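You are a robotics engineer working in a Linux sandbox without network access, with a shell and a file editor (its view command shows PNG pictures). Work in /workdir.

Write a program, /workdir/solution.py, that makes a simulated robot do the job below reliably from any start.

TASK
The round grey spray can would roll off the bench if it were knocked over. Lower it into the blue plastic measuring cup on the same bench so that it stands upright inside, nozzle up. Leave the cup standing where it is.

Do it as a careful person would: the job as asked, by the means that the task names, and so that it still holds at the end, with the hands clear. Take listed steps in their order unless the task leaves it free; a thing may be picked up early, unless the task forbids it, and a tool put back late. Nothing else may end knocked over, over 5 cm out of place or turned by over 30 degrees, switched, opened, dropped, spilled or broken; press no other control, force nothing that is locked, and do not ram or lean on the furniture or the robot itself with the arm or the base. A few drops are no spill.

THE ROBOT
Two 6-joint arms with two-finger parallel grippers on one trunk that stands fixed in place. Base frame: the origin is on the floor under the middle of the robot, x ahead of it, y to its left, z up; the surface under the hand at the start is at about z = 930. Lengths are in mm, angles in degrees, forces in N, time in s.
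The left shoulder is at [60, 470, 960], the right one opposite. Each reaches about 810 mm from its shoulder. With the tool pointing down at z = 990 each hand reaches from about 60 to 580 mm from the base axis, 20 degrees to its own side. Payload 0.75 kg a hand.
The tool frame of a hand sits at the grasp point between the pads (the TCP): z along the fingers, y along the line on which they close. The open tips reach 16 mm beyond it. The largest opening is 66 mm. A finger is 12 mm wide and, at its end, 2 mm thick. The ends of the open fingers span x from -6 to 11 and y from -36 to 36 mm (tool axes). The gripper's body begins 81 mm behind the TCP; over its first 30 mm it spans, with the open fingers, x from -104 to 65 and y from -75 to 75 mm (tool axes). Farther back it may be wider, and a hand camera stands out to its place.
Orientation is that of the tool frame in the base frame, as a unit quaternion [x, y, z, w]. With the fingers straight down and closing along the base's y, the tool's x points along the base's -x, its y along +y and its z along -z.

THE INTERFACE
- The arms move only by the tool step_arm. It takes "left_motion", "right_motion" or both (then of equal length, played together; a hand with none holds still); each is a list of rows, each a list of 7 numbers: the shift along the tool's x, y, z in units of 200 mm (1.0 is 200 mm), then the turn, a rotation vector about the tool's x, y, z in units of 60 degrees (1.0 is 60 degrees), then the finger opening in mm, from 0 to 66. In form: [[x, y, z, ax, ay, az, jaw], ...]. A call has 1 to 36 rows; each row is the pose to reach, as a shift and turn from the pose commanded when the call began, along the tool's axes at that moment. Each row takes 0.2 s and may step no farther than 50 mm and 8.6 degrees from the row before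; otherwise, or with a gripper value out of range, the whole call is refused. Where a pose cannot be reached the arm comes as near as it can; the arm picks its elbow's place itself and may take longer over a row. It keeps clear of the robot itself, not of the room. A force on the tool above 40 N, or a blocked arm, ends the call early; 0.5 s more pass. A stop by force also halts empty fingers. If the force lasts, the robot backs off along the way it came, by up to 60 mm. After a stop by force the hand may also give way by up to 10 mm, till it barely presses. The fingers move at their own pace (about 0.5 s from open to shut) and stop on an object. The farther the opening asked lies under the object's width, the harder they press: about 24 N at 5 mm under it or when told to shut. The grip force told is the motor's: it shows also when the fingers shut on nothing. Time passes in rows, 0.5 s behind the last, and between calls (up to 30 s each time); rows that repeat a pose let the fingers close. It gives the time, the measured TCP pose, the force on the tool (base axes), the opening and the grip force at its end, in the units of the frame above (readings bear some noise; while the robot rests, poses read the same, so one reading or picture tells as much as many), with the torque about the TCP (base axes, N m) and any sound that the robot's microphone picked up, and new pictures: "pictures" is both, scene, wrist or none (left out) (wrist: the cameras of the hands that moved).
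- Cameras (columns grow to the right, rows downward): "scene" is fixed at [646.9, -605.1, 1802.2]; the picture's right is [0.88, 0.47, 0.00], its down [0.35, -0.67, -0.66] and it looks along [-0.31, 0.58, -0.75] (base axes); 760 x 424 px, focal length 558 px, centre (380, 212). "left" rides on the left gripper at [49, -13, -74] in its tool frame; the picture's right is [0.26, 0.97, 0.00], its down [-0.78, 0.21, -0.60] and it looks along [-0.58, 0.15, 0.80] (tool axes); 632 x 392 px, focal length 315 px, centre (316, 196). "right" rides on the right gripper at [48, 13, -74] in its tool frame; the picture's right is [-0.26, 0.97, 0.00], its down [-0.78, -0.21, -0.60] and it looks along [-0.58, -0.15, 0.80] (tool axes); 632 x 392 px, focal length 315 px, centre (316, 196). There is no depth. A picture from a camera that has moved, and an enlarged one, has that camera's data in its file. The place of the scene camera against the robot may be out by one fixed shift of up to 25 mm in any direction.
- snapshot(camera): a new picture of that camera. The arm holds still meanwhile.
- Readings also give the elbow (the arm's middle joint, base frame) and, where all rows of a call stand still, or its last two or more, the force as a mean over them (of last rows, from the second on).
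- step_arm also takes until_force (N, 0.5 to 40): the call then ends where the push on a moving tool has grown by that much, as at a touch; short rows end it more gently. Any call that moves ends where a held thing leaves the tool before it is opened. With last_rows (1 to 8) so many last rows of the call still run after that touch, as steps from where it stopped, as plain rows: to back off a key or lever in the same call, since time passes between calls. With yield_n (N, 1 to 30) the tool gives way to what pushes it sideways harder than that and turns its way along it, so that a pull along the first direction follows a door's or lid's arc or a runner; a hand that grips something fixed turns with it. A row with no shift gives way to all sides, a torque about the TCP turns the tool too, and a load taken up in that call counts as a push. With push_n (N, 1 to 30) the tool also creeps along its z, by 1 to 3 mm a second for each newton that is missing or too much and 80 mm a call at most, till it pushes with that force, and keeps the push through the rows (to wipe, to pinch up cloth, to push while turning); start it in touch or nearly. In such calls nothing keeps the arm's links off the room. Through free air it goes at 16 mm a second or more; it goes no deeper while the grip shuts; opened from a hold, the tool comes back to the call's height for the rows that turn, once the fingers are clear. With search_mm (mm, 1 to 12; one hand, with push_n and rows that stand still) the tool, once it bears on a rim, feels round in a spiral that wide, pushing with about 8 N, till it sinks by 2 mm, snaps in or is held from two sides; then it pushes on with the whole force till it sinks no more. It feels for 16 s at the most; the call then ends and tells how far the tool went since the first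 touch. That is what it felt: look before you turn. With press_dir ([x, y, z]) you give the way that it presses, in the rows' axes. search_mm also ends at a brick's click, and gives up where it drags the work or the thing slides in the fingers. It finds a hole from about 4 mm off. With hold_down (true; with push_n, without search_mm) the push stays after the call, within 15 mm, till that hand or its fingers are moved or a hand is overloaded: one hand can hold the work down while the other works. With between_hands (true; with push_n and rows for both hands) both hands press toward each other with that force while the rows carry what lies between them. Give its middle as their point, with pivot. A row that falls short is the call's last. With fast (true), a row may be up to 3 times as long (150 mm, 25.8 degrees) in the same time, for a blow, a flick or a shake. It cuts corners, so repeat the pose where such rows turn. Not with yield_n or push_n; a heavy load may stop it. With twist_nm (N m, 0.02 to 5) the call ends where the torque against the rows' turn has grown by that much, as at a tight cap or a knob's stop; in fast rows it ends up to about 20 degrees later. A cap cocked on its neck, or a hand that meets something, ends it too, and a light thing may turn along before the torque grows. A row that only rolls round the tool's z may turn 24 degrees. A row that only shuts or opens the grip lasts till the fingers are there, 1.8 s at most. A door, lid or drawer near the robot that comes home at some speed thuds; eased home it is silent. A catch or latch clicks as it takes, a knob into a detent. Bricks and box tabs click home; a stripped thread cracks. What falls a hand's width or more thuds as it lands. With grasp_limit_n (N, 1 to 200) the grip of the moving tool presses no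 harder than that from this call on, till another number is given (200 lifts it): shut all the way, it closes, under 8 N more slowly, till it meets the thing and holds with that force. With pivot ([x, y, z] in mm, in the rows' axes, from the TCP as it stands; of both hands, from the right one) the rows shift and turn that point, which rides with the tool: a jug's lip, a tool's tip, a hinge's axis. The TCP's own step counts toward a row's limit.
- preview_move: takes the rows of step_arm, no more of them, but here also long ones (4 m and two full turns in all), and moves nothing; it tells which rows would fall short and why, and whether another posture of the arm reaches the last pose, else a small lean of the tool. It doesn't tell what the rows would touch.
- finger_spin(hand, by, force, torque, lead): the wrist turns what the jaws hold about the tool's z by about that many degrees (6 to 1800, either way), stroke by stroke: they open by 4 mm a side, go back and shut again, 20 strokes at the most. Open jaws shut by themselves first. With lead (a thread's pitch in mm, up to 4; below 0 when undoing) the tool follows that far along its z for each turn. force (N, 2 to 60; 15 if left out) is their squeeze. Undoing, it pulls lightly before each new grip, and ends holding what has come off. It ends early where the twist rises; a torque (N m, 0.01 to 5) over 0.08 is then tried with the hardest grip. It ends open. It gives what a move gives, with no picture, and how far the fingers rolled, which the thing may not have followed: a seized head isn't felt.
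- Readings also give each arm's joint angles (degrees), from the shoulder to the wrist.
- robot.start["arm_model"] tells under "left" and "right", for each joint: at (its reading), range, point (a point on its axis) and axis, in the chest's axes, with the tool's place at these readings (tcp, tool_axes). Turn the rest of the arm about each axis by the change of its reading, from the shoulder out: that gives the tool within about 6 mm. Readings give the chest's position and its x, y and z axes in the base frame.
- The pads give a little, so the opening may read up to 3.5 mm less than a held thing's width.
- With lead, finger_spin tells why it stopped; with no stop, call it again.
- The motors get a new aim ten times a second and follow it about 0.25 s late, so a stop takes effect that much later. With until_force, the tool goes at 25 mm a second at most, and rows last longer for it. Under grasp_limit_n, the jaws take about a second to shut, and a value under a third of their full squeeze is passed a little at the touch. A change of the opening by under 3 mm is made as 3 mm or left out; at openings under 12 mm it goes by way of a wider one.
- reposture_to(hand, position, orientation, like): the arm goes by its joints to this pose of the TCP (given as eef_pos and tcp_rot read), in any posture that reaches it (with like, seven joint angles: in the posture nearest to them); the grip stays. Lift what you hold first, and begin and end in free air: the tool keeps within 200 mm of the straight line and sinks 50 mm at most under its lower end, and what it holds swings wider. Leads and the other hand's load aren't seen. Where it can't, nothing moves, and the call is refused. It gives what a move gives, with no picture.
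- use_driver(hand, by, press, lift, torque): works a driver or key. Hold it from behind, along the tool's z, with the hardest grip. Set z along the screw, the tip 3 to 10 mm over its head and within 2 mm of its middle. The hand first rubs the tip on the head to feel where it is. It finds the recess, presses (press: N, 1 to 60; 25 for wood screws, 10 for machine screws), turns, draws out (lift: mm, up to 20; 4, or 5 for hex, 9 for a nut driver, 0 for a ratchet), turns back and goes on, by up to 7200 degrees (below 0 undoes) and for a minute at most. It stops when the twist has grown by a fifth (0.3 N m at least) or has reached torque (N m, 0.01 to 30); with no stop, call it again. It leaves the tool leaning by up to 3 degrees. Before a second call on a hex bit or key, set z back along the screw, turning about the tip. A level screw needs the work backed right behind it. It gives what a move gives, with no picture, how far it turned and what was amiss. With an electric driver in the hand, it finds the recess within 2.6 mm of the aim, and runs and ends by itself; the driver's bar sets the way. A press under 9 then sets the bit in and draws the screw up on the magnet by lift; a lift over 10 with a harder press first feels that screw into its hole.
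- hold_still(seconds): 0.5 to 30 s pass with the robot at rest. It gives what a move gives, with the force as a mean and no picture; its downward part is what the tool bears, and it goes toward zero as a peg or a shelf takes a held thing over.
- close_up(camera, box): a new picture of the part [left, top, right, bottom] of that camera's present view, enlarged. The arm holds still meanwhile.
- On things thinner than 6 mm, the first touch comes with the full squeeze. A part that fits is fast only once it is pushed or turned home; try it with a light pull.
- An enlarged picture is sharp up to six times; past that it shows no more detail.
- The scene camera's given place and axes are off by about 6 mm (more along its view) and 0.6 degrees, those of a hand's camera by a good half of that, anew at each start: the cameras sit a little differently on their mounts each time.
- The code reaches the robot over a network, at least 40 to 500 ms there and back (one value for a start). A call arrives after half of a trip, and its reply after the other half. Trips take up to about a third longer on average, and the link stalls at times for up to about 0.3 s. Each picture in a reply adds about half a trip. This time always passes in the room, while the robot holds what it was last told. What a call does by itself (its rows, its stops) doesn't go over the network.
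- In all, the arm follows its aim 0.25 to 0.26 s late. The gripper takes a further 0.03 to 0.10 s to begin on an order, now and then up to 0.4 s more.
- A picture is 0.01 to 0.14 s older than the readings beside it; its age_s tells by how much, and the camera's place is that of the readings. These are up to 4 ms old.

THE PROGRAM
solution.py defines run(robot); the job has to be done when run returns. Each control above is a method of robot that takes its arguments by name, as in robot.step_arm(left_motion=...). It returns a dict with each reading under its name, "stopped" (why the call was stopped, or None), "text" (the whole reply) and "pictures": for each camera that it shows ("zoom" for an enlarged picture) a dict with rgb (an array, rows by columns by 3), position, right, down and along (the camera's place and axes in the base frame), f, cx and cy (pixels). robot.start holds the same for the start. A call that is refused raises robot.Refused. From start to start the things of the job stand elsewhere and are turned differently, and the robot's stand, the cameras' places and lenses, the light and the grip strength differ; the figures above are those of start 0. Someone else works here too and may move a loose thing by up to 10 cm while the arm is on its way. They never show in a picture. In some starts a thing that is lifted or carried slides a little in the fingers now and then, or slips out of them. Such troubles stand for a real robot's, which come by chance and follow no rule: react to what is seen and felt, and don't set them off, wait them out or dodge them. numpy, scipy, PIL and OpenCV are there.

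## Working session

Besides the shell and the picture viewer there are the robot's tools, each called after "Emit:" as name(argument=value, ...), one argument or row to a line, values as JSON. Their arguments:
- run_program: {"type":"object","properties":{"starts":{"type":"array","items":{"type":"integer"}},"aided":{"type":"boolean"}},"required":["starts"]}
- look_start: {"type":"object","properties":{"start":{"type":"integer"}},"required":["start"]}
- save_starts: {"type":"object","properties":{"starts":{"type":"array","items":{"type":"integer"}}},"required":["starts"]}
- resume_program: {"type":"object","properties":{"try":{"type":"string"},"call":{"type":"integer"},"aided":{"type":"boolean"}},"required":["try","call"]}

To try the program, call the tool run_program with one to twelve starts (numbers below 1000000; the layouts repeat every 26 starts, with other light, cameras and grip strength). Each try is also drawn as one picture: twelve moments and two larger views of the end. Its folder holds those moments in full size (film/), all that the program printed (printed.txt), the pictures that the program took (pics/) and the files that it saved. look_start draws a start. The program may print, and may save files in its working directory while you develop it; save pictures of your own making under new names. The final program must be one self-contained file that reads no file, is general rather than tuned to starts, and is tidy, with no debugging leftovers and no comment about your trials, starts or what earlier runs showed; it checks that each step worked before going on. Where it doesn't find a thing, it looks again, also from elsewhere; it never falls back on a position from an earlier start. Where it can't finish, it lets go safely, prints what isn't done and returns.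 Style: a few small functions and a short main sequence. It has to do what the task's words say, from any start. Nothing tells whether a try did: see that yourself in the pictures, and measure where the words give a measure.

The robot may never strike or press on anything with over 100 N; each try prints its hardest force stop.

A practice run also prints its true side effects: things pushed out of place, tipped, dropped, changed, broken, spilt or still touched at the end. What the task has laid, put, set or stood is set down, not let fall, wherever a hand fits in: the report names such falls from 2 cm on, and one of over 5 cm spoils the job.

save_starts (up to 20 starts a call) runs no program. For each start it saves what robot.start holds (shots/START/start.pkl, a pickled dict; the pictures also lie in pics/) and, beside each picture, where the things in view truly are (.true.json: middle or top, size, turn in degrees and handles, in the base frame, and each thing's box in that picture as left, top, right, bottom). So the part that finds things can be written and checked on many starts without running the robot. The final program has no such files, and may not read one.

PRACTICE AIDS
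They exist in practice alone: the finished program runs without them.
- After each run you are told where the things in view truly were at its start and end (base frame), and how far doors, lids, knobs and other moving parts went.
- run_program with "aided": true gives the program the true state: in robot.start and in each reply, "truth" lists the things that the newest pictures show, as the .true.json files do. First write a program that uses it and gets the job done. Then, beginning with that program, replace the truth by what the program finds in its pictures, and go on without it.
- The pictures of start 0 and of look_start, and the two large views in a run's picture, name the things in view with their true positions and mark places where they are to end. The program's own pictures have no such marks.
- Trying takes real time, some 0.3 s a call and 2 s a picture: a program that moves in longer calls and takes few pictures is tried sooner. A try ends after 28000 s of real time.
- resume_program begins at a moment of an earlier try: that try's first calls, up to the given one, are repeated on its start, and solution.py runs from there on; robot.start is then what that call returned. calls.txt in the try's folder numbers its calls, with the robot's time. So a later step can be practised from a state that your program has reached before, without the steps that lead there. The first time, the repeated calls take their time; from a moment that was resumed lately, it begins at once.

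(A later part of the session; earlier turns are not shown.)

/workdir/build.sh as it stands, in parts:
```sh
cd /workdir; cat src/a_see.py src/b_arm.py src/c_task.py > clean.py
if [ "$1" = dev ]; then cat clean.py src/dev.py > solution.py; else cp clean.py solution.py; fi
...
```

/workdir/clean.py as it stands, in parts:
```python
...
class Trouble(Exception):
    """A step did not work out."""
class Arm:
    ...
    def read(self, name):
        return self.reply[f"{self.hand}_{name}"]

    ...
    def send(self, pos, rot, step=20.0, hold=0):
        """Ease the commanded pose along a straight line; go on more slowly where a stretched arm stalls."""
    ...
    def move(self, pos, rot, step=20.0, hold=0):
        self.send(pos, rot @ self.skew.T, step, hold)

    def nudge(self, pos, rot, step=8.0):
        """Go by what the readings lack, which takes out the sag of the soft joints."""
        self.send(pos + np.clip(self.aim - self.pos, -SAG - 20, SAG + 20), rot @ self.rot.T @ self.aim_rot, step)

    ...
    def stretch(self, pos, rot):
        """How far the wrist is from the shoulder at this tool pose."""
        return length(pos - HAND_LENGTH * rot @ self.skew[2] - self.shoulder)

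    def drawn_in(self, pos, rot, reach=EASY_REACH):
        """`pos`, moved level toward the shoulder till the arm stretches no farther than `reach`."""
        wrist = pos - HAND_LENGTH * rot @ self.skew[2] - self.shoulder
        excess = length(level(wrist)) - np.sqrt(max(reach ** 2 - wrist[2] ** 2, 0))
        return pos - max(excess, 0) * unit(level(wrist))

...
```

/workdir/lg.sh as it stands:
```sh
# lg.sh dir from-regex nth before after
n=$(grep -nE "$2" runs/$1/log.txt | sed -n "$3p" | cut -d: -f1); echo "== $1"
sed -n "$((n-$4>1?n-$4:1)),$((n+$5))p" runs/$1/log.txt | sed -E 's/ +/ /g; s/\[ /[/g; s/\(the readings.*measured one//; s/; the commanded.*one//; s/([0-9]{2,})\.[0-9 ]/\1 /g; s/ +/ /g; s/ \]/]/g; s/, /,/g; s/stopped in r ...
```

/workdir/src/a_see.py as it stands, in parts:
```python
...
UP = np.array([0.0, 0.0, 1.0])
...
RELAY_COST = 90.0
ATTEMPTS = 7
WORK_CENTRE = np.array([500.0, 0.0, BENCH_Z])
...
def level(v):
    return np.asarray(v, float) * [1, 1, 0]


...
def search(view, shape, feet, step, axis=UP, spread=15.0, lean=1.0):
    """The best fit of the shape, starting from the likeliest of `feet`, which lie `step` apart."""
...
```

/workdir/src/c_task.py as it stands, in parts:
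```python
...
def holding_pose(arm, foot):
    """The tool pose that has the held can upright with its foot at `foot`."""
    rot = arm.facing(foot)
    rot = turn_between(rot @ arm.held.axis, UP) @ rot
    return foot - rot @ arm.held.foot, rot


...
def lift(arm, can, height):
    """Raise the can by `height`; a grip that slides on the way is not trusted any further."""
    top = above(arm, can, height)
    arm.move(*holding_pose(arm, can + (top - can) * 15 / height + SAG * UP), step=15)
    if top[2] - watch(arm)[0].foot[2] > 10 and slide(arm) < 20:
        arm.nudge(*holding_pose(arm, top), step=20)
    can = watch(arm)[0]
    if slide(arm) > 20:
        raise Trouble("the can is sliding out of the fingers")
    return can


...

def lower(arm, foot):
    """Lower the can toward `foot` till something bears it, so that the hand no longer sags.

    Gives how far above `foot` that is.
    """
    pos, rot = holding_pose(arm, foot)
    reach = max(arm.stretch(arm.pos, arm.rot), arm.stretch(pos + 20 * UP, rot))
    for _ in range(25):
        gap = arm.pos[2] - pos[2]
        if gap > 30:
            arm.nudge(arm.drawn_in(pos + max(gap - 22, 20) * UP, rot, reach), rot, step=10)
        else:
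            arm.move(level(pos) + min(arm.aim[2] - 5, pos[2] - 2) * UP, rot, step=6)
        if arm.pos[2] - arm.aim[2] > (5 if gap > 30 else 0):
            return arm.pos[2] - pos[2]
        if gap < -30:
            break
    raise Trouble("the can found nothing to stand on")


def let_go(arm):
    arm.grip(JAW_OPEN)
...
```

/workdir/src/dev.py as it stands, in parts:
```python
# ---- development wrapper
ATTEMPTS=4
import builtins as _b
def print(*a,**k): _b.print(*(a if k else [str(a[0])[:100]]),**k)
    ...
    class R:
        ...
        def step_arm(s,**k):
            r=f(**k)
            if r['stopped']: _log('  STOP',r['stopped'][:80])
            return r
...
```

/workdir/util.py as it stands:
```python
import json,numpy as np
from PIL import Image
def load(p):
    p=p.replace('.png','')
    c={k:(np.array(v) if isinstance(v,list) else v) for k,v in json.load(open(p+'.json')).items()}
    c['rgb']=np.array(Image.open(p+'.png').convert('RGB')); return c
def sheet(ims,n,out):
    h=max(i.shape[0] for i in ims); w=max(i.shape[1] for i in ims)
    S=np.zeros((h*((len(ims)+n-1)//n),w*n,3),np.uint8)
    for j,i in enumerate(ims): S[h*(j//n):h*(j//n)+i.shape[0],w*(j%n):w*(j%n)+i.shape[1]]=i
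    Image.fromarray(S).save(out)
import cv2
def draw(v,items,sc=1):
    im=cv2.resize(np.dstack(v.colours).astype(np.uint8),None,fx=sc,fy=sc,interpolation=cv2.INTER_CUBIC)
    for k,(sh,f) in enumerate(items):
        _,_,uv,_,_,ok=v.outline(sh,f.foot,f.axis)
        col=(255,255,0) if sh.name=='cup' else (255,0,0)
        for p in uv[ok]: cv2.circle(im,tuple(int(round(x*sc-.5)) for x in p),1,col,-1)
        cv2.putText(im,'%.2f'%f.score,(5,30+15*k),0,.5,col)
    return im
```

Emit:
run_program(
  starts=[0,2,4,5,6,7,10,13,18,19,20,23],
  aided=true,
)

```text
start 0: the program ran to its end; ended at 209 s after 144 calls; force stops 0; side effects: none; picture: runs/009_start0/film.png
truly, at the start (base frame, mm): brake cleaner can middle [422.0, -142.0, 1027.0], turned 53.0 degrees; mixing cup middle [578.0, 121.0, 985.0], turned 115.0 degrees; spare hub bearing middle [550.0, -382.0, 980.0], slid to 0.0 (shut 0.0, open 16.0); wheel hub middle [550.0, -382.0, 956.0], turned -70.0 degrees
truly, at the end (base frame, mm): brake cleaner can middle [408.0, -57.0, 1027.0], turned 60.0 degrees; mixing cup middle [578.0, 121.0, 985.0], turned 115.0 degrees; spare hub bearing middle [550.0, -382.0, 980.0], slid to 0.0 (shut 0.0, open 16.0); wheel hub middle [550.0, -382.0, 956.0], turned -70.0 degrees
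truly, parts that move: spare hub bearing slides from 0 (shut) to 16 (open) mm: 0 at the start, 0 to 0 on the way, 0 at the end
the can is sliding out of the fingers
the left arm stopped in row 7 (left hand): the held thing left the tool; the commanded pose is now t
the can is sliding out of the fingers
Not done: the can does not stand in the cup.

start 2: the program ran to its end; ended at 108 s after 90 calls; force stops 0; side effects: none; picture: runs/009_start2/film.png
truly, at the start (base frame, mm): brake cleaner can middle [584.0, -78.0, 1027.0], turned -85.0 degrees; mixing cup middle [586.0, 103.0, 985.0], turned -12.0 degrees
truly, at the end (base frame, mm): brake cleaner can middle [591.0, 106.0, 1031.0], turned -63.0 degrees; mixing cup middle [586.0, 103.0, 985.0], turned -12.0 degrees
truly, parts that move: spare hub bearing slides from 0 (shut) to 16 (open) mm: 0 at the start, 0 to 0 on the way, 0 at the end
Done: the can stands upright in the cup.

start 4: the program ran to its end; ended at 63 s after 53 calls; force stops 0; side effects: none; picture: runs/009_start4/film.png
truly, at the start (base frame, mm): brake cleaner can middle [405.0, 51.0, 1027.0], turned 14.0 degrees; mixing cup middle [489.0, 216.0, 985.0], turned 159.0 degrees
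truly, at the end (base frame, mm): brake cleaner can middle [494.0, 215.0, 1031.0], turned 36.0 degrees; mixing cup middle [489.0, 216.0, 985.0], turned 159.0 degrees
truly, parts that move: spare hub bearing slides from 0 (shut) to 16 (open) mm: 0 at the start, 0 to 0 on the way, 0 at the end
Done: the can stands upright in the cup.

start 5: the program ran to its end; ended at 137 s after 98 calls; force stops 0; side effects: none; picture: runs/009_start5/film.png
truly, at the start (base frame, mm): brake cleaner can middle [594.0, -49.0, 1027.0], turned 165.0 degrees; mixing cup middle [500.0, 72.0, 985.0], turned 48.0 degrees; spare hub bearing middle [700.0, -441.0, 980.0], slid to 0.0 (shut 0.0, open 16.0)
truly, at the end (base frame, mm): brake cleaner can middle [495.0, 69.0, 1031.0], turned -168.0 degrees; mixing cup middle [500.0, 72.0, 985.0], turned 48.0 degrees
truly, parts that move: spare hub bearing slides from 0 (shut) to 16 (open) mm: 0 at the start, 0 to 0 on the way, 0 at the end
Done: the can stands upright in the cup.

start 6: the program ran to its end; ended at 156 s after 121 calls; force stops 1, the hardest at 40 N; side effects: none; picture: runs/009_start6/film.png
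truly, at the start (base frame, mm): brake cleaner can middle [582.0, 3.0, 1027.0], turned 82.0 degrees; mixing cup middle [591.0, 167.0, 985.0], turned 139.0 degrees
truly, at the end (base frame, mm): brake cleaner can middle [594.0, 162.0, 1031.0], turned 87.0 degrees; mixing cup middle [591.0, 167.0, 985.0], turned 139.0 degrees
truly, parts that move: spare hub bearing slides from 0 (shut) to 16 (open) mm: 0 at the start, 0 to 0 on the way, 0 at the end
the can met something on its way down
Done: the can stands upright in the cup.

start 7: the program ran to its end; ended at 124 s after 91 calls; force stops 0; side effects: none; picture: runs/009_start7/film.png
truly, at the start (base frame, mm): brake cleaner can middle [520.0, -64.0, 1027.0], turned -63.0 degrees; mixing cup middle [555.0, 96.0, 985.0], turned 51.0 degrees; spare hub bearing middle [586.0, -300.0, 980.0], slid to 0.0 (shut 0.0, open 16.0); wheel hub middle [586.0, -300.0, 956.0], turned -70.0 degrees
truly, at the end (base frame, mm): brake cleaner can middle [557.0, 100.0, 1031.0], turned -35.0 degrees; mixing cup middle [555.0, 96.0, 985.0], turned 51.0 degrees; spare hub bearing middle [586.0, -300.0, 980.0], slid to 0.0 (shut 0.0, open 16.0); wheel hub middle [586.0, -300.0, 956.0], turned -70.0 degrees
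truly, parts that move: spare hub bearing slides from 0 (shut) to 16 (open) mm: 0 at the start, 0 to 0 on the way, 0 at the end
Done: the can stands upright in the cup.

start 10: the program ran to its end; ended at 71 s after 53 calls; force stops 0; side effects: none; picture: runs/009_start10/film.png
truly, at the start (base frame, mm): brake cleaner can middle [448.0, -33.0, 1027.0], turned 70.0 degrees; mixing cup middle [366.0, 97.0, 985.0], turned 157.0 degrees; spare hub bearing middle [484.0, -350.0, 980.0], slid to 0.0 (shut 0.0, open 16.0); wheel hub middle [484.0, -350.0, 956.0], turned -70.0 degrees
truly, at the end (base frame, mm): brake cleaner can middle [368.0, 100.0, 1031.0], turned 70.0 degrees; mixing cup middle [366.0, 97.0, 985.0], turned 157.0 degrees; spare hub bearing middle [484.0, -350.0, 980.0], slid to 0.0 (shut 0.0, open 16.0); wheel hub middle [484.0, -350.0, 956.0], turned -70.0 degrees
truly, parts that move: spare hub bearing slides from 0 (shut) to 16 (open) mm: 0 at the start, 0 to 0 on the way, 0 at the end
Done: the can stands upright in the cup.

start 13: the program ran to its end; ended at 78 s after 55 calls; force stops 0; side effects: none; picture: runs/009_start13/film.png
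truly, at the start (base frame, mm): brake cleaner can middle [451.0, -46.0, 1027.0], turned -90.0 degrees; mixing cup middle [347.0, 118.0, 985.0], turned 140.0 degrees; spare hub bearing middle [550.0, -390.0, 980.0], slid to 0.0 (shut 0.0, open 16.0); wheel hub middle [550.0, -390.0, 956.0], turned -70.0 degrees
truly, at the end (base frame, mm): brake cleaner can middle [351.0, 118.0, 1031.0], turned -91.0 degrees; mixing cup middle [347.0, 118.0, 985.0], turned 140.0 degrees; spare hub bearing middle [550.0, -390.0, 980.0], slid to 0.0 (shut 0.0, open 16.0); wheel hub middle [550.0, -390.0, 956.0], turned -70.0 degrees
truly, parts that move: spare hub bearing slides from 0 (shut) to 16 (open) mm: 0 at the start, 0 to 0 on the way, 0 at the end
Done: the can stands upright in the cup.

start 18: the program ran to its end; ended at 113 s after 93 calls; force stops 0; side effects: none; picture: runs/009_start18/film.png
truly, at the start (base frame, mm): brake cleaner can middle [528.0, -203.0, 1027.0], turned -63.0 degrees; mixing cup middle [485.0, 54.0, 985.0], turned -129.0 degrees; spare hub bearing middle [607.0, -500.0, 980.0], slid to 0.0 (shut 0.0, open 16.0); wheel hub middle [607.0, -500.0, 956.0], turned -70.0 degrees
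truly, at the end (base frame, mm): brake cleaner can middle [483.0, 57.0, 1031.0], turned -25.0 degrees; mixing cup middle [485.0, 54.0, 985.0], turned -129.0 degrees; spare hub bearing middle [607.0, -500.0, 980.0], slid to 0.0 (shut 0.0, open 16.0); wheel hub middle [607.0, -500.0, 956.0], turned -70.0 degrees
truly, parts that move: spare hub bearing slides from 0 (shut) to 16 (open) mm: 0 at the start, 0 to 0 on the way, 0 at the end
Done: the can stands upright in the cup.

start 19: the program ran to its end; ended at 108 s after 89 calls; force stops 0; side effects: none; picture: runs/009_start19/film.png
truly, at the start (base frame, mm): brake cleaner can middle [465.0, -27.0, 1027.0], turned -138.0 degrees; mixing cup middle [468.0, 91.0, 985.0], turned 98.0 degrees; spare hub bearing middle [550.0, -267.0, 980.0], slid to 0.0 (shut 0.0, open 16.0); wheel hub middle [550.0, -267.0, 956.0], turned -70.0 degrees
truly, at the end (base frame, mm): brake cleaner can middle [467.0, 87.0, 1031.0], turned -115.0 degrees; mixing cup middle [468.0, 91.0, 985.0], turned 98.0 degrees; spare hub bearing middle [550.0, -267.0, 980.0], slid to 0.0 (shut 0.0, open 16.0); wheel hub middle [550.0, -267.0, 956.0], turned -70.0 degrees
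truly, parts that move: spare hub bearing slides from 0 (shut) to 16 (open) mm: 0 at the start, 0 to 0 on the way, 0 at the end
Done: the can stands upright in the cup.

start 20: the program ran to its end; ended at 81 s after 57 calls; force stops 0; side effects: none; picture: runs/009_start20/film.png
truly, at the start (base frame, mm): brake cleaner can middle [387.0, 20.0, 1027.0], turned -7.0 degrees; mixing cup middle [576.0, 180.0, 985.0], turned -109.0 degrees; spare hub bearing middle [550.0, -292.0, 980.0], slid to 0.0 (shut 0.0, open 16.0); wheel hub middle [550.0, -292.0, 956.0], turned -70.0 degrees
truly, at the end (base frame, mm): brake cleaner can middle [574.0, 180.0, 1031.0], turned 1.0 degrees; mixing cup middle [576.0, 180.0, 985.0], turned -109.0 degrees; spare hub bearing middle [550.0, -292.0, 980.0], slid to 0.0 (shut 0.0, open 16.0); wheel hub middle [550.0, -292.0, 956.0], turned -70.0 degrees
truly, parts that move: spare hub bearing slides from 0 (shut) to 16 (open) mm: 0 at the start, 0 to 0 on the way, 0 at the end
Done: the can stands upright in the cup.

start 23: the program ran to its end; ended at 74 s after 57 calls; force stops 0; side effects: none; picture: runs/009_start23/film.png
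truly, at the start (base frame, mm): brake cleaner can middle [418.0, 8.0, 1027.0], turned -61.0 degrees; mixing cup middle [586.0, 198.0, 985.0], turned -61.0 degrees; spare hub bearing middle [550.0, -291.0, 980.0], slid to 0.0 (shut 0.0, open 16.0); wheel hub middle [550.0, -291.0, 956.0], turned -70.0 degrees
truly, at the end (base frame, mm): brake cleaner can middle [583.0, 201.0, 1031.0], turned -31.0 degrees; mixing cup middle [586.0, 198.0, 985.0], turned -60.0 degrees; spare hub bearing middle [550.0, -291.0, 980.0], slid to 0.0 (shut 0.0, open 16.0); wheel hub middle [550.0, -291.0, 956.0], turned -70.0 degrees
truly, parts that move: spare hub bearing slides from 0 (shut) to 16 (open) mm: 0 at the start, 0 to 0 on the way, 0 at the end
Done: the can stands upright in the cup.
```

```bash
cd /workdir && bash lg.sh 009_start0 '^lift' 1 3 6; bash lg.sh 009_start0 '^lift' 2 5 16;  bash lg.sh 009_start0 '^lift' 3 3 6; bash lg.sh 009_start0 '^lift' 4 3 6; bash lg.sh 009_start6 '^lift' 1 3 52
```

```text
== 009_start0
 see 13 can 0.73 [433 -149 936] tilt 0.6
 send r 38 [433 -148 1062] lag [-1.5 -0.5 -6.4] F [-8 -3 1] s 364 w 64 [425,-141,1027]/1 [578,121,985]/0
hand_over right [434 -148 936] [400 -64 936]
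lift right [434 -148 936]
 send r 40 [435 -144 1090] lag [1.8 3.9 -32] F [1 1 -14] s 390 w 64 [427,-136,1059]/2 [578,121,985]/0
 see 14 held_can 0.70 [432 -149 963] tilt 3.0
 see 15 held_can 0.71 [432 -149 964] tilt 3.1
travel right [400 -64 961]
 send r 44 [397 -67 1102] lag [0.4 0.5 -16] F [-6 -14 -4] s 409 w 64 [389,-58,1071]/3 [578,121,985]/0
 see 16 held_can 0.50 [400 -63 975] tilt 1.8
== 009_start0
 see 29 can 0.81 [409 -37 936] tilt 0.2
 send l 95 [409 -37 1059] lag [-3.3 0.1 -8.5] F [-8 11 2] s 459 w 65 [390,-57,1027]/0 [578,121,985]/0
 see 30 can 0.83 [409 -37 935] tilt 0.3
 send l 97 [409 -37 1060] lag [-3. -0.4 -8.4] F [-10 11 2] s 459 w 63 [391,-57,1027]/0 [578,121,985]/0
insert left [410 -38 935] [588 146 935]
lift left [410 -38 935]
 send l 99 [413 -41 1083] lag [3.4 -3.7 -36] F [2 -1 -9] s 480 w 65 [394,-56,1027]/1 [578,121,985]/0
 see 31 held_can 0.77 [409 -33 932] tilt 1.5
 see 32 held_can 0.77 [408 -33 931] tilt 1.4
EXC in lift Trouble('the can is sliding out of the fingers')
 see 33 held_can 0.77 [409 -33 931] tilt 1.4
lower left [410 -38 935]
 send l 104 [413 -42 1084] lag [1. 0.7 -1.] F [-2 4 4] s 479 w 63 [394,-58,1027]/1 [578,121,985]/0
 send l 105 [414 -42 1084] lag [1.5 0.5 4.2] F [2 -5 9] s 478 w 63 [394,-58,1027]/0 [578,121,985]/0
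 send l 107 [414 -42 1077] lag [1.5 0.2 -2.6] F [1 -1 4] s 477 w 65 [395,-58,1027]/0 [578,121,985]/0
EXC in insert Trouble('the can is sliding out of the fingers')
withdraw left
rise left
 send l 109 [415 -47 1108] lag [3.4 -4.9 -31] F [0 1 -8] s 501 w 65 [395,-58,1027]/0 [578,121,985]/0
hover left [414 -42 930] Stance(pitch=17,swerve=16)
 send l 111 [327 20 1205] lag [2.6 -9.6 -19] F [8 -15 4] s 464 w 65 [395,-58,1027]/0 [578,121,985]/0
 swing l 114 [306 469 1216] lag [6.5 -0.4 -8.4] F [0 -1 -8] s 522 w 65 [395,-58,1027]/0 [578,121,985]/0
== 009_start0
 see 46 can 0.86 [414 -40 932] tilt 0.1
 send l 148 [415 -40 1058] lag [-2.4 -1.5 -9.4] F [-8 12 1] s 464 w 63 [396,-59,1027]/0 [578,121,985]/0
insert left [414 -40 932] [587 145 932]
lift left [414 -40 932]
 send l 150 [416 -43 1070] lag [2. -3.8 -47] F [2 -1 -12] s 481 w 63 [399,-61,1043]/3 [578,121,985]/0
 see 47 held_can 0.75 [412 -36 947] tilt 4.0
 STOP STOP7 the held thing left the tool; the commanded pose i
 send l 154 [416 -38 1176] lag [0. 0. 0.] F [-2 5 -3] s 516 w 0.0 STOP7 the held thing left the tool [400,-49,1027]/0 [578,121,985]/0
EXC in lift Trouble('the left arm STOP7 the held thing left the tool')
EXC in insert Trouble('the left arm STOP7 the held thing left the tool')
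== 009_start0
 see 60 can 0.86 [425 -36 934] tilt 0.3
 send l 192 [422 -32 1064] lag [-3.5 -0.8 -8.9] F [-8 13 1] s 464 w 63 [407,-55,1027]/0 [578,121,985]/0
insert left [426 -36 934] [587 145 934]
lift left [426 -36 934]
 send l 194 [424 -35 1083] lag [2.4 -3.6 -41] F [0 2 -10] s 483 w 63 [408,-55,1028]/1 [578,121,985]/0
 see 61 held_can 0.69 [421 -32 933] tilt 1.7
 see 62 held_can 0.72 [421 -32 933] tilt 1.6
EXC in lift Trouble('the can is sliding out of the fingers')
 see 63 held_can 0.72 [421 -32 933] tilt 1.6
lower left [426 -36 934]
== 009_start6
 see 13 can 0.61 [580 12 931] tilt 1.3
 send l 31 [577 13 1054] lag [-1.9 -1.7 -12] F [-12 10 2] s 532 w 63 [582,3,1027]/0 [591,167,985]/0
insert left [578 13 931] [585 172 931]
lift left [578 13 931]
 send l 33 [576 17 1064] lag [4.9 -2.8 -50] F [-4 5 -13] s 543 w 63 [581,8,1034]/3 [591,167,985]/0
 see 14 held_can 0.49 [576 19 940] tilt 1.1
 STOP STOP5 the force on the tool passed its limit at 40 N (th
 send l 42 [524 68 1215] lag [6.8 -7.9 -30] F [1 0 -15] s 543 w 63 [531,60,1185]/1 [591,167,985]/0
 see 15 held_can 0.66 [531 64 1092] tilt 3.0
bring_over left [585 172 931]
travel left [585 172 1071]
 send l 44 [555 117 1203] lag [5.6 -8.9 -21] F [20 -19 5] s 537 w 63 [562,110,1173]/1 [591,167,985]/0
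 see 16 held_can 0.61 [559 115 1080] tilt 1.4
 send l 47 [586 174 1195] lag [7.7 -7.2 -21] F [20 -16 2] s 533 w 63 [592,167,1165]/2 [591,167,985]/0
 see 17 held_can 0.60 [586 172 1072] tilt 1.0
 see 18 rim 0.77 [588 172 933] tilt 0.0
centre_over left [588 172 931]
 send l 49 [587 176 1187] lag [7.6 -3.1 -19] F [22 -15 6] s 529 w 63 [594,170,1158]/2 [591,167,985]/0
 see 19 held_can 0.58 [588 177 1065] tilt 0.6
 see 20 rim 0.83 [589 172 933] tilt 0.0
 send l 50 [588 173 1178] lag [7.3 -2.5 -19] F [21 -14 5] s 523 w 63 [594,166,1148]/1 [591,167,985]/0
 see 21 held_can 0.61 [589 173 1055] tilt 0.6
 see 22 rim 0.97 [589 173 933] tilt 0.0
 send l 52 [587 172 1171] lag [6.6 -2.6 -18] F [21 -14 4] s 521 w 63 [594,165,1142]/2 [591,167,985]/0
 see 23 held_can 0.54 [588 172 1050] tilt 0.4
 see 24 rim 0.87 [589 173 933] tilt 0.0
lower left [589 173 935]
 send l 55 [587 171 1149] lag [6.4 -3.7 -18] F [21 -16 3] s 510 w 63 [594,164,1120]/2 [591,167,985]/0
 send l 56 [587 173 1127] lag [6.2 -2.9 -18] F [19 -14 1] s 497 w 63 [594,166,1099]/1 [591,167,985]/0
 send l 58 [586 174 1111] lag [5. -1.5 -12] F [15 -11 1] s 486 w 63 [594,166,1083]/1 [591,167,985]/0
 send l 59 [586 175 1101] lag [3. 0.9 -1.] F [9 -7 2] s 479 w 63 [593,166,1074]/0 [591,167,985]/0
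 send l 61 [586 173 1088] lag [1.7 1. 8.2] F [0 -2 2] s 476 w 63 [594,164,1061]/0 [591,167,985]/0
 see 25 held_can 0.24 [587 173 967] tilt 0.6
travel left [511 84 1071]
 send l 63 [587 171 1173] lag [1.5 0.4 -11] F [-12 9 -16] s 527 w 63 [593,165,1143]/4 [591,167,985]/0
 see 26 held_can 0.57 [585 173 1052] tilt 1.9
 send l 65 [587 171 1183] lag [4.7 -1.2 -20] F [-3 6 -15] s 531 w 63 [593,165,1153]/3 [591,167,985]/0
 see 27 held_can 0.61 [587 174 1060] tilt 1.4
 send l 67 [551 126 1194] lag [7.7 -4.2 -20] F [21 -19 5] s 529 w 63 [557,120,1164]/2 [591,167,985]/0
 see 28 held_can 0.63 [552 126 1070] tilt 0.2
 send l 69 [509 85 1195] lag [6.8 -3.5 -20] F [16 -18 5] s 523 w 63 [515,79,1165]/2 [591,167,985]/0
 see 29 held_can 0.70 [511 85 1071] tilt 0.1
lower left [578 13 931]
 send l 72 [533 54 1192] lag [-3. 1.4 -0.6] F [-17 19 -16] s 547 w 63 [539,46,1162]/1 [591,167,985]/0
 send l 74 [543 47 1171] lag [-3.5 -0.2 -0.4] F [-19 20 -16] s 551 w 63 [549,40,1140]/2 [591,167,985]/0
 send l 75 [554 41 1146] lag [-2.2 1.5 -2.7] F [-18 19 -12] s 551 w 63 [559,34,1116]/3 [591,167,985]/0
 send l 77 [563 30 1126] lag [-1.4 2. -1.1] F [-16 18 -9] s 552 w 63 [568,22,1096]/2 [591,167,985]/0
 send l 78 [569 21 1108] lag [-0.6 0.5 3.3] F [-5 6 -1] s 552 w 63 [574,13,1078]/1 [591,167,985]/0
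 send l 80 [575 17 1090] lag [0.2 0. 7.2] F [3 -3 4] s 551 w 63 [579,8,1060]/1 [591,167,985]/0
EXC in insert Trouble('the can met something on its way down')
withdraw left
 see 30 held_can 0.69 [576 15 968] tilt 0.6
lower left [576 15 930]
 send l 82 [577 16 1073] lag [1.9 0.1 7.8] F [3 -3 4] s 548 w 63 [581,7,1043]/2 [591,167,985]/0
 send l 83 [576 14 1073] lag [1.6 -1.4 8.3] F [6 -9 4] s 548 w 65 [576,9,1027]/0 [591,167,985]/0
rise left
```

```bash
cd /workdir && python vw.py 3 0.7 009_start0 30 31 47 61 14 008_start0 14; grep -A2 -B1 '^insert' runs/009_start0/log.txt | grep send | cut -c1-150; tail -5 runs/009_start0/calls.txt | cut -c1-200; grep -c . runs/009_start0/calls.txt
```

```text
  send l 97.7 [ 409.9  -37.6 1060. ] lag [-3.  -0.4 -8.4] F [-10  11   2] s 459 w 63.6  [391, -57, 1027]/0 [578, 121, 985]/0
  send l 99.7 [ 413.1  -41.  1083.1] lag [  3.4  -3.7 -36.9] F [ 2 -1 -9] s 480 w 65.0  [394, -56, 1027]/1 [578, 121, 985]/0
  send l 148.6 [ 415.3  -40.8 1058.2] lag [-2.4 -1.5 -9.4] F [-8 12  1] s 464 w 63.7  [396, -59, 1027]/0 [578, 121, 985]/0
  send l 150.6 [ 416.9  -43.9 1070.7] lag [  2.   -3.8 -47.5] F [  2  -1 -12] s 481 w 63.7  [399, -61, 1043]/3 [578, 121, 985]/0
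  send l 192.0 [ 422.4  -32.7 1064.9] lag [-3.5 -0.8 -8.9] F [-8 13  1] s 464 w 63.7  [407, -55, 1027]/0 [578, 121, 985]/0
  send l 194.5 [ 424.3  -35.5 1083.2] lag [  2.4  -3.6 -41.7] F [  0   2 -10] s 483 w 63.6  [408, -55, 1028]/1 [578, 121, 985]/0
140 199.9 s step_arm
141 201.3 s step_arm
142 203.7 s step_arm
143 205.9 s step_arm
144 208.7 s reposture_to
144
```

View /workdir/pics/m.png

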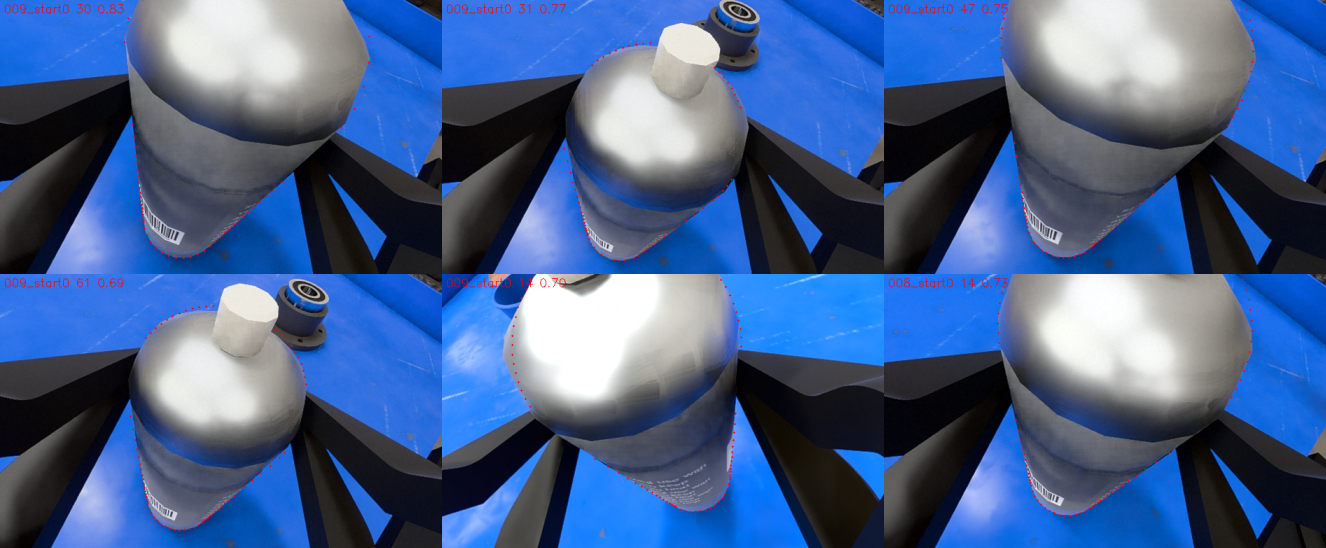

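```bash
cd /workdir && grep -nE ' (97.7|192.0) s' runs/009_start0/calls.txt; cat > solution.py <<'E'
import numpy as np
def run(robot):
    r=robot.start
    from scipy.spatial.transform import Rotation as R
    up=R.from_quat(r['left_tcp_rot']).as_matrix()[2]
    for k in range(22):
        t=[t for t in r.get('truth',[]) if t['name']=='brake cleaner can']
        print(r['clock'],r['left_eef_pos'][2],r['left_gripper_width'],r['left_gripper_force'],t and (t[0]['centre'],t[0]['tilt']),r['stopped'] or '')
        r=robot.step_arm(left_motion=[[*(up*8/200),0,0,0,0]])
E
```

```text
68:68 97.7 s step_arm
135:135 192.0 s step_arm
```

Emit:
resume_program(
  try="009_start0",
  call=68,
  aided=true,
)

```text
start 0: the program ran to its end; ended at 120 s after 22 calls; force stops 0; side effects: b6 can is still touched; picture: runs/010_start0/film.png
truly, at the start (base frame, mm): brake cleaner can middle [422.0, -142.0, 1027.0], turned 53.0 degrees; mixing cup middle [578.0, 121.0, 985.0], turned 115.0 degrees; spare hub bearing middle [550.0, -382.0, 980.0], slid to 0.0 (shut 0.0, open 16.0); wheel hub middle [550.0, -382.0, 956.0], turned -70.0 degrees
truly, at the end (base frame, mm): brake cleaner can middle [402.0, -56.0, 1154.0], turned 60.0 degrees; mixing cup middle [578.0, 121.0, 985.0], turned 115.0 degrees; spare hub bearing middle [550.0, -382.0, 980.0], slid to 0.0 (shut 0.0, open 16.0); wheel hub middle [550.0, -382.0, 956.0], turned -70.0 degrees
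truly, parts that move: spare hub bearing slides from 0 (shut) to 16 (open) mm: 0 at the start, 0 to 0 on the way, 0 at the end
97.7 1059.8 63.6 23.8 ([391.0, -57.0, 1027.0], 0) 
98.9 1059.7 63.6 23.7 ([391.0, -57.0, 1027.0], 1) 
99.9 1060.6 63.6 24.1 ([392.0, -57.0, 1029.0], 1) 
100.9 1061.4 63.6 24.0 ([394.0, -56.0, 1030.0], 2) 
102.0 1064.7 63.6 23.8 ([395.0, -57.0, 1034.0], 2) 
103.0 1068.5 63.6 23.5 ([395.0, -58.0, 1038.0], 2) 
104.0 1081.1 64.5 0.6 ([394.0, -57.0, 1027.0], 0) 
105.1 1082.4 63.6 24.3 ([394.0, -57.0, 1028.0], 1) 
106.1 1085.5 63.6 23.2 ([395.0, -56.0, 1032.0], 1) 
107.1 1090.6 63.6 24.3 ([396.0, -56.0, 1037.0], 1) 
108.1 1100.0 63.6 24.0 ([397.0, -57.0, 1047.0], 1) 
109.1 1107.1 63.6 24.1 ([397.0, -57.0, 1055.0], 1) 
110.1 1113.7 63.6 24.3 ([398.0, -58.0, 1062.0], 1) 
111.1 1123.0 63.6 23.9 ([399.0, -58.0, 1071.0], 1) 
112.2 1131.2 63.6 24.2 ([399.0, -57.0, 1080.0], 1) 
113.2 1142.5 63.6 23.7 ([400.0, -58.0, 1092.0], 1) 
114.2 1150.6 63.6 24.2 ([400.0, -59.0, 1100.0], 1) 
115.2 1159.0 63.6 23.7 ([401.0, -59.0, 1109.0], 1) 
116.2 1164.8 63.6 24.6 ([401.0, -59.0, 1115.0], 1) 
117.2 1170.9 63.6 23.3 ([401.0, -57.0, 1121.0], 1) 
118.2 1180.4 63.6 24.4 ([402.0, -57.0, 1131.0], 1) 
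119.2 1191.8 63.6 24.0 ([402.0, -57.0, 1142.0], 1)
```

```bash
cd /workdir && cat > td.py <<'E'
import glob,re,sys,numpy as np
for f in sorted(glob.glob('runs/%s*/log.txt'%sys.argv[1])):
    o=None
    for l in open(f):
        if l.startswith('lower'): o=[]; continue
        if o is None: continue
        m=re.match(r'\s+send (\w) \S+ \[(.*?)\] lag \[(.*?)\] F \[(.*?)\] s (\d+) w (\S+).*?\[(.*?)\]/(\d+) \[(.*?)\]',l)
        if m:
            p,lag,F=[np.array(m.group(k).split(),float) for k in(2,3,4)]; c=np.array(m.group(7).split(','),float)
            o.append('%.0f/%+.0f/F%+d/c%d'%(p[2]-1000,lag[2],F[2],c[2]-1000)); h=m.group(1)
        elif not l.startswith(' '): print(f[9:-8],h,*o[-int(sys.argv[2]):]); o=None
E
python td.py 009 7
```

```text
start0 r 91/-8/F+2/c59 61/+0/F+6/c27 60/-1/F+4/c27
start0 l 84/-1/F+4/c27 84/+4/F+9/c27 77/-3/F+4/c27
start0 l 83/+1/F+6/c27 78/-4/F+4/c27
start10 l 167/-8/F+3/c129 145/-9/F+4/c107 124/-8/F+3/c86 102/-7/F+3/c64 88/-7/F+2/c50 68/+3/F+7/c31 68/+3/F-1/c31
start13 l 156/-7/F+3/c125 134/-7/F+2/c103 112/-6/F-1/c83 90/-6/F+0/c62 58/-1/F+7/c31 58/+3/F+10/c31 53/-2/F+5/c31
start18 r 96/-16/F-5/c59 65/-5/F+5/c27 65/+0/F+6/c27 64/-2/F+5/c27
start18 l 181/-23/F+5/c135 160/-22/F+3/c114 138/-22/F+4/c91 122/-16/F+3/c75 105/-11/F+3/c58 79/+3/F+9/c31 78/+3/F-2/c31
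start19 r 54/+2/F+8/c27 48/-4/F+3/c27
start19 l 154/-24/F+3/c123 138/-18/F+4/c107 125/-9/F+3/c95 101/-11/F+0/c71 81/-8/F+3/c52 60/+3/F+7/c31 61/+4/F+1/c31
start2 r 55/+2/F+5/c27 46/-6/F+1/c27
start2 l 148/-14/F+2/c114 129/-11/F+2/c96 107/-12/F+2/c75 86/-11/F+1/c54 61/+4/F+8/c31 53/-4/F+4/c31
start20 l 161/-37/F+1/c113 142/-34/F+0/c94 132/-22/F+2/c83 123/-10/F+4/c74 100/-10/F+1/c50 81/+11/F+13/c31 81/+11/F+2/c31
start23 l 150/-13/F+3/c126 130/-11/F+0/c105 108/-10/F+2/c82 86/-11/F+2/c59 60/+3/F+8/c31 54/-3/F+6/c31
start4 l 160/-13/F+4/c125 143/-8/F+3/c108 121/-8/F+1/c87 101/-6/F+3/c68 80/-6/F+3/c48 62/+3/F+8/c31 57/-1/F+4/c31
start5 r 81/-28/F-3/c54 53/-2/F+5/c27 53/+3/F+8/c27 47/-3/F+5/c27
start5 l 148/-37/F+1/c120 131/-31/F+0/c103 121/-20/F+2/c93 108/-10/F+0/c80 85/-11/F+0/c56 60/+2/F+6/c31 56/-2/F+6/c31
start6 l 150/-19/F+3/c120 128/-19/F+1/c99 112/-13/F+1/c83 102/-1/F+2/c74 89/+8/F+2/c61
start6 l 193/-1/F-16/c162 171/-0/F-16/c140 147/-3/F-12/c116 126/-1/F-9/c96 109/+3/F-1/c78 91/+7/F+4/c60
start6 l 73/+8/F+4/c43 74/+8/F+4/c27
start6 l 159/-12/F+5/c128 136/-13/F-2/c105 116/-12/F+4/c85 95/-10/F+4/c64 82/-10/F+3/c52 60/+0/F+7/c31 57/-2/F+3/c31
start7 r 58/+2/F+6/c27 59/+3/F-1/c27
start7 l 159/-11/F+3/c119 138/-10/F+3/c97 116/-10/F+2/c75 94/-10/F+3/c53 83/-10/F+3/c42 72/+11/F+8/c31 72/+11/F-1/c31
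```

```bash
cd /workdir && cat > ed.py <<'E'
import re
def sub(f,*pairs):
    s=open('src/'+f).read()
    for a,b in pairs:
        assert s.count(a)==1,(f,a,s.count(a))
        s=s.replace(a,b)
    open('src/'+f,'w').write(s)
def fn(name,new,f='c_task.py'):
    s=open('src/'+f).read()
    m=re.search(r'^def '+name+r'\(.*?(?=^\n\n|\Z)',s,re.S|re.M); assert m,name
    open('src/'+f,'w').write(s[:m.start()]+new.lstrip('\n')+s[m.end()+(0 if new else 2):])
E
python - <<'E'
from ed import *
fn('lower','''
def lower(arm, foot):
    """Lower the can toward `foot` till the hand no longer follows, then take the push off it.

    Gives how far above `foot` the can has come to stand.
    """
    pos, rot = holding_pose(arm, foot)
    reach = max(arm.stretch(arm.pos, arm.rot), arm.stretch(pos + 20 * UP, rot))
    for _ in range(30):
        height, aimed = arm.pos[2], arm.aim[2]
        if height > pos[2] + 30:
            arm.nudge(arm.drawn_in(level(pos) + max(height - 22, pos[2] + 20) * UP, rot, reach), rot, step=10)
        else:
            arm.move(level(pos) + min(aimed - 6, pos[2] - 2) * UP, rot, step=6)
        if arm.pos[2] - arm.aim[2] > 11 and height - arm.pos[2] < 0.35 * (aimed - arm.aim[2]):
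            arm.send(level(arm.aim) + (arm.pos[2] - 1) * UP, arm.aim_rot, step=6)
            return arm.pos[2] - pos[2]
        if arm.pos[2] < pos[2] - 30:
            break
    raise Trouble("the can found nothing to stand on")
''')
sub('c_task.py',("arm.nudge(*holding_pose(arm, top), step=20)","arm.nudge(*holding_pose(arm, top), step=13)"))
sub('a_see.py',("ATTEMPTS = 7","ATTEMPTS = 10"))
sub('dev.py',("ATTEMPTS=4","ATTEMPTS=7"))
E
sh build.sh dev
```

```text
(no output)
```

Emit:
run_program(
  starts=[0,32,34,35,37,38,40,41,42,43,47,48],
  aided=true,
)

```text
start 0: the program ran to its end; ended at 203 s after 137 calls; force stops 0; side effects: none; picture: runs/011_start0/film.png
truly, at the start (base frame, mm): brake cleaner can middle [422.0, -142.0, 1027.0], turned 53.0 degrees; mixing cup middle [578.0, 121.0, 985.0], turned 115.0 degrees; spare hub bearing middle [550.0, -382.0, 980.0], slid to 0.0 (shut 0.0, open 16.0); wheel hub middle [550.0, -382.0, 956.0], turned -70.0 degrees
truly, at the end (base frame, mm): brake cleaner can middle [567.0, 117.0, 1031.0], turned 83.0 degrees; mixing cup middle [573.0, 118.0, 985.0], turned 114.0 degrees; spare hub bearing middle [550.0, -382.0, 980.0], slid to 0.0 (shut 0.0, open 16.0); wheel hub middle [550.0, -382.0, 956.0], turned -70.0 degrees
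truly, parts that move: spare hub bearing slides from 0 (shut) to 16 (open) mm: 0 at the start, 0 to 0 on the way, 0 at the end
the can is sliding out of the fingers
Done: the can stands upright in the cup.

start 32: the program ran to its end; ended at 82 s after 58 calls; force stops 0; side effects: none; picture: runs/011_start32/film.png
truly, at the start (base frame, mm): brake cleaner can middle [582.0, 3.0, 1027.0], turned 82.0 degrees; mixing cup middle [591.0, 167.0, 985.0], turned 139.0 degrees
truly, at the end (base frame, mm): brake cleaner can middle [595.0, 162.0, 1031.0], turned 92.0 degrees; mixing cup middle [591.0, 167.0, 985.0], turned 139.0 degrees
truly, parts that move: spare hub bearing slides from 0 (shut) to 16 (open) mm: 0 at the start, 0 to 0 on the way, 0 at the end
Done: the can stands upright in the cup.

start 34: the program ran to its end; ended at 69 s after 54 calls; force stops 0; side effects: none; picture: runs/011_start34/film.png
truly, at the start (base frame, mm): brake cleaner can middle [456.0, 61.0, 1027.0], turned -97.0 degrees; mixing cup middle [587.0, 186.0, 985.0], turned 47.0 degrees; spare hub bearing middle [550.0, -326.0, 980.0], slid to 0.0 (shut 0.0, open 16.0); wheel hub middle [550.0, -326.0, 956.0], turned -70.0 degrees
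truly, at the end (base frame, mm): brake cleaner can middle [588.0, 188.0, 1031.0], turned -82.0 degrees; mixing cup middle [587.0, 186.0, 985.0], turned 47.0 degrees; spare hub bearing middle [550.0, -326.0, 980.0], slid to 0.0 (shut 0.0, open 16.0); wheel hub middle [550.0, -326.0, 956.0], turned -70.0 degrees
truly, parts that move: spare hub bearing slides from 0 (shut) to 16 (open) mm: 0 at the start, 0 to 0 on the way, 0 at the end
Done: the can stands upright in the cup.

start 35: the program ran to its end; ended at 109 s after 99 calls; force stops 0; side effects: none; picture: runs/011_start35/film.png
truly, at the start (base frame, mm): brake cleaner can middle [371.0, -123.0, 1027.0], turned 110.0 degrees; mixing cup middle [404.0, 27.0, 985.0], turned -152.0 degrees; spare hub bearing middle [550.0, -408.0, 980.0], slid to 0.0 (shut 0.0, open 16.0); wheel hub middle [550.0, -408.0, 956.0], turned -70.0 degrees
truly, at the end (base frame, mm): brake cleaner can middle [400.0, 26.0, 1031.0], turned 122.0 degrees; mixing cup middle [404.0, 27.0, 985.0], turned -152.0 degrees; spare hub bearing middle [550.0, -408.0, 980.0], slid to 0.0 (shut 0.0, open 16.0); wheel hub middle [550.0, -408.0, 956.0], turned -70.0 degrees
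truly, parts that move: spare hub bearing slides from 0 (shut) to 16 (open) mm: 0 at the start, 0 to 0 on the way, 0 at the end
the can is sliding out of the fingers
Done: the can stands upright in the cup.

start 37: the program ran to its end; ended at 75 s after 58 calls; force stops 0; side effects: none; picture: runs/011_start37/film.png
truly, at the start (base frame, mm): brake cleaner can middle [476.0, -45.0, 1027.0], turned 90.0 degrees; mixing cup middle [411.0, 197.0, 985.0], turned -99.0 degrees; spare hub bearing middle [550.0, -269.0, 980.0], slid to 0.0 (shut 0.0, open 16.0); wheel hub middle [550.0, -269.0, 956.0], turned -70.0 degrees
truly, at the end (base frame, mm): brake cleaner can middle [415.0, 202.0, 1031.0], turned 106.0 degrees; mixing cup middle [412.0, 197.0, 985.0], turned -100.0 degrees; spare hub bearing middle [550.0, -269.0, 980.0], slid to 0.0 (shut 0.0, open 16.0); wheel hub middle [550.0, -269.0, 956.0], turned -70.0 degrees
truly, parts that move: spare hub bearing slides from 0 (shut) to 16 (open) mm: 0 at the start, 0 to 0 on the way, 0 at the end
Done: the can stands upright in the cup.

start 38: the program ran to its end; ended at 64 s after 53 calls; force stops 0; side effects: none; picture: runs/011_start38/film.png
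truly, at the start (base frame, mm): brake cleaner can middle [420.0, 11.0, 1027.0], turned 45.0 degrees; mixing cup middle [415.0, 211.0, 985.0], turned -58.0 degrees; spare hub bearing middle [550.0, -245.0, 980.0], slid to 0.0 (shut 0.0, open 16.0); wheel hub middle [550.0, -245.0, 956.0], turned -70.0 degrees
truly, at the end (base frame, mm): brake cleaner can middle [409.0, 212.0, 1031.0], turned 64.0 degrees; mixing cup middle [414.0, 211.0, 985.0], turned -58.0 degrees; spare hub bearing middle [550.0, -245.0, 980.0], slid to 0.0 (shut 0.0, open 16.0); wheel hub middle [550.0, -245.0, 956.0], turned -70.0 degrees
truly, parts that move: spare hub bearing slides from 0 (shut) to 16 (open) mm: 0 at the start, 0 to 0 on the way, 0 at the end
Done: the can stands upright in the cup.

start 40: the program ran to its end; ended at 94 s after 58 calls; force stops 0; side effects: none; picture: runs/011_start40/film.png
truly, at the start (base frame, mm): brake cleaner can middle [436.0, -135.0, 1027.0], turned -72.0 degrees; mixing cup middle [361.0, 30.0, 985.0], turned 92.0 degrees; spare hub bearing middle [550.0, -423.0, 980.0], slid to 0.0 (shut 0.0, open 16.0); wheel hub middle [550.0, -423.0, 956.0], turned -70.0 degrees
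truly, at the end (base frame, mm): brake cleaner can middle [355.0, 31.0, 1031.0], turned -52.0 degrees; mixing cup middle [361.0, 30.0, 985.0], turned 92.0 degrees; spare hub bearing middle [550.0, -423.0, 980.0], slid to 0.0 (shut 0.0, open 16.0); wheel hub middle [550.0, -423.0, 956.0], turned -70.0 degrees
truly, parts that move: spare hub bearing slides from 0 (shut) to 16 (open) mm: 0 at the start, 0 to 0 on the way, 0 at the end
Done: the can stands upright in the cup.

start 41: the program ran to its end; ended at 62 s after 52 calls; force stops 0; side effects: none; picture: runs/011_start41/film.png
truly, at the start (base frame, mm): brake cleaner can middle [346.0, -100.0, 1027.0], turned -26.0 degrees; mixing cup middle [304.0, 32.0, 985.0], turned -162.0 degrees; spare hub bearing middle [484.0, -450.0, 980.0], slid to 0.0 (shut 0.0, open 16.0); wheel hub middle [484.0, -450.0, 956.0], turned -70.0 degrees
truly, at the end (base frame, mm): brake cleaner can middle [308.0, 31.0, 1031.0], turned 5.0 degrees; mixing cup middle [304.0, 32.0, 985.0], turned -161.0 degrees; spare hub bearing middle [484.0, -450.0, 980.0], slid to 0.0 (shut 0.0, open 16.0); wheel hub middle [484.0, -450.0, 956.0], turned -70.0 degrees
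truly, parts that move: spare hub bearing slides from 0 (shut) to 16 (open) mm: 0 at the start, 0 to 0 on the way, 0 at the end
Done: the can stands upright in the cup.

start 42: the program ran to its end; ended at 103 s after 63 calls; force stops 0; side effects: none; picture: runs/011_start42/film.png
truly, at the start (base frame, mm): brake cleaner can middle [342.0, -120.0, 1027.0], turned 146.0 degrees; mixing cup middle [527.0, -109.0, 985.0], turned -69.0 degrees; spare hub bearing middle [550.0, -489.0, 980.0], slid to 0.0 (shut 0.0, open 16.0); wheel hub middle [550.0, -489.0, 956.0], turned -70.0 degrees
truly, at the end (base frame, mm): brake cleaner can middle [524.0, -108.0, 1031.0], turned 131.0 degrees; mixing cup middle [527.0, -109.0, 985.0], turned -69.0 degrees; spare hub bearing middle [550.0, -489.0, 980.0], slid to 0.0 (shut 0.0, open 16.0); wheel hub middle [550.0, -489.0, 956.0], turned -70.0 degrees
truly, parts that move: spare hub bearing slides from 0 (shut) to 16 (open) mm: 0 at the start, 0 to 0 on the way, 0 at the end
Done: the can stands upright in the cup.

start 43: the program ran to its end; ended at 79 s after 58 calls; force stops 0; side effects: none; picture: runs/011_start43/film.png
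truly, at the start (base frame, mm): brake cleaner can middle [375.0, -119.0, 1027.0], turned -4.0 degrees; mixing cup middle [425.0, 48.0, 985.0], turned -11.0 degrees; spare hub bearing middle [550.0, -425.0, 980.0], slid to 0.0 (shut 0.0, open 16.0); wheel hub middle [550.0, -425.0, 956.0], turned -70.0 degrees
truly, at the end (base frame, mm): brake cleaner can middle [426.0, 45.0, 1031.0], turned 10.0 degrees; mixing cup middle [425.0, 48.0, 985.0], turned -11.0 degrees; spare hub bearing middle [550.0, -425.0, 980.0], slid to 0.0 (shut 0.0, open 16.0); wheel hub middle [550.0, -425.0, 956.0], turned -70.0 degrees
truly, parts that move: spare hub bearing slides from 0 (shut) to 16 (open) mm: 0 at the start, 0 to 0 on the way, 0 at the end
Done: the can stands upright in the cup.

start 47: the program ran to its end; ended at 76 s after 59 calls; force stops 0; side effects: none; picture: runs/011_start47/film.png
truly, at the start (base frame, mm): brake cleaner can middle [500.0, -18.0, 1027.0], turned 0.0 degrees; mixing cup middle [533.0, 219.0, 985.0], turned 157.0 degrees; spare hub bearing middle [550.0, -370.0, 980.0], slid to 0.0 (shut 0.0, open 16.0); wheel hub middle [550.0, -370.0, 956.0], turned -70.0 degrees
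truly, at the end (base frame, mm): brake cleaner can middle [530.0, 209.0, 1031.0], turned 15.0 degrees; mixing cup middle [531.0, 215.0, 985.0], turned 156.0 degrees; spare hub bearing middle [550.0, -370.0, 980.0], slid to 0.0 (shut 0.0, open 16.0); wheel hub middle [550.0, -370.0, 956.0], turned -70.0 degrees
truly, parts that move: spare hub bearing slides from 0 (shut) to 16 (open) mm: 0 at the start, 0 to 0 on the way, 0 at the end
Done: the can stands upright in the cup.

start 48: the program ran to its end; ended at 150 s after 104 calls; force stops 0; side effects: none; picture: runs/011_start48/film.png
truly, at the start (base frame, mm): brake cleaner can middle [376.0, -110.0, 1027.0], turned -133.0 degrees; mixing cup middle [483.0, 96.0, 985.0], turned 85.0 degrees; spare hub bearing middle [532.0, -250.0, 980.0], slid to 0.0 (shut 0.0, open 16.0); wheel hub middle [532.0, -250.0, 956.0], turned -70.0 degrees
truly, at the end (base frame, mm): brake cleaner can middle [493.0, 96.0, 1031.0], turned -132.0 degrees; mixing cup middle [486.0, 96.0, 985.0], turned 86.0 degrees; spare hub bearing middle [532.0, -250.0, 980.0], slid to 0.0 (shut 0.0, open 16.0); wheel hub middle [532.0, -250.0, 956.0], turned -70.0 degrees
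truly, parts that move: spare hub bearing slides from 0 (shut) to 16 (open) mm: 0 at the start, 0 to 0 on the way, 0 at the end
the left arm stopped in row 7 (left hand): the held thing left the tool; the commanded pose is now t
Done: the can stands upright in the cup.
```

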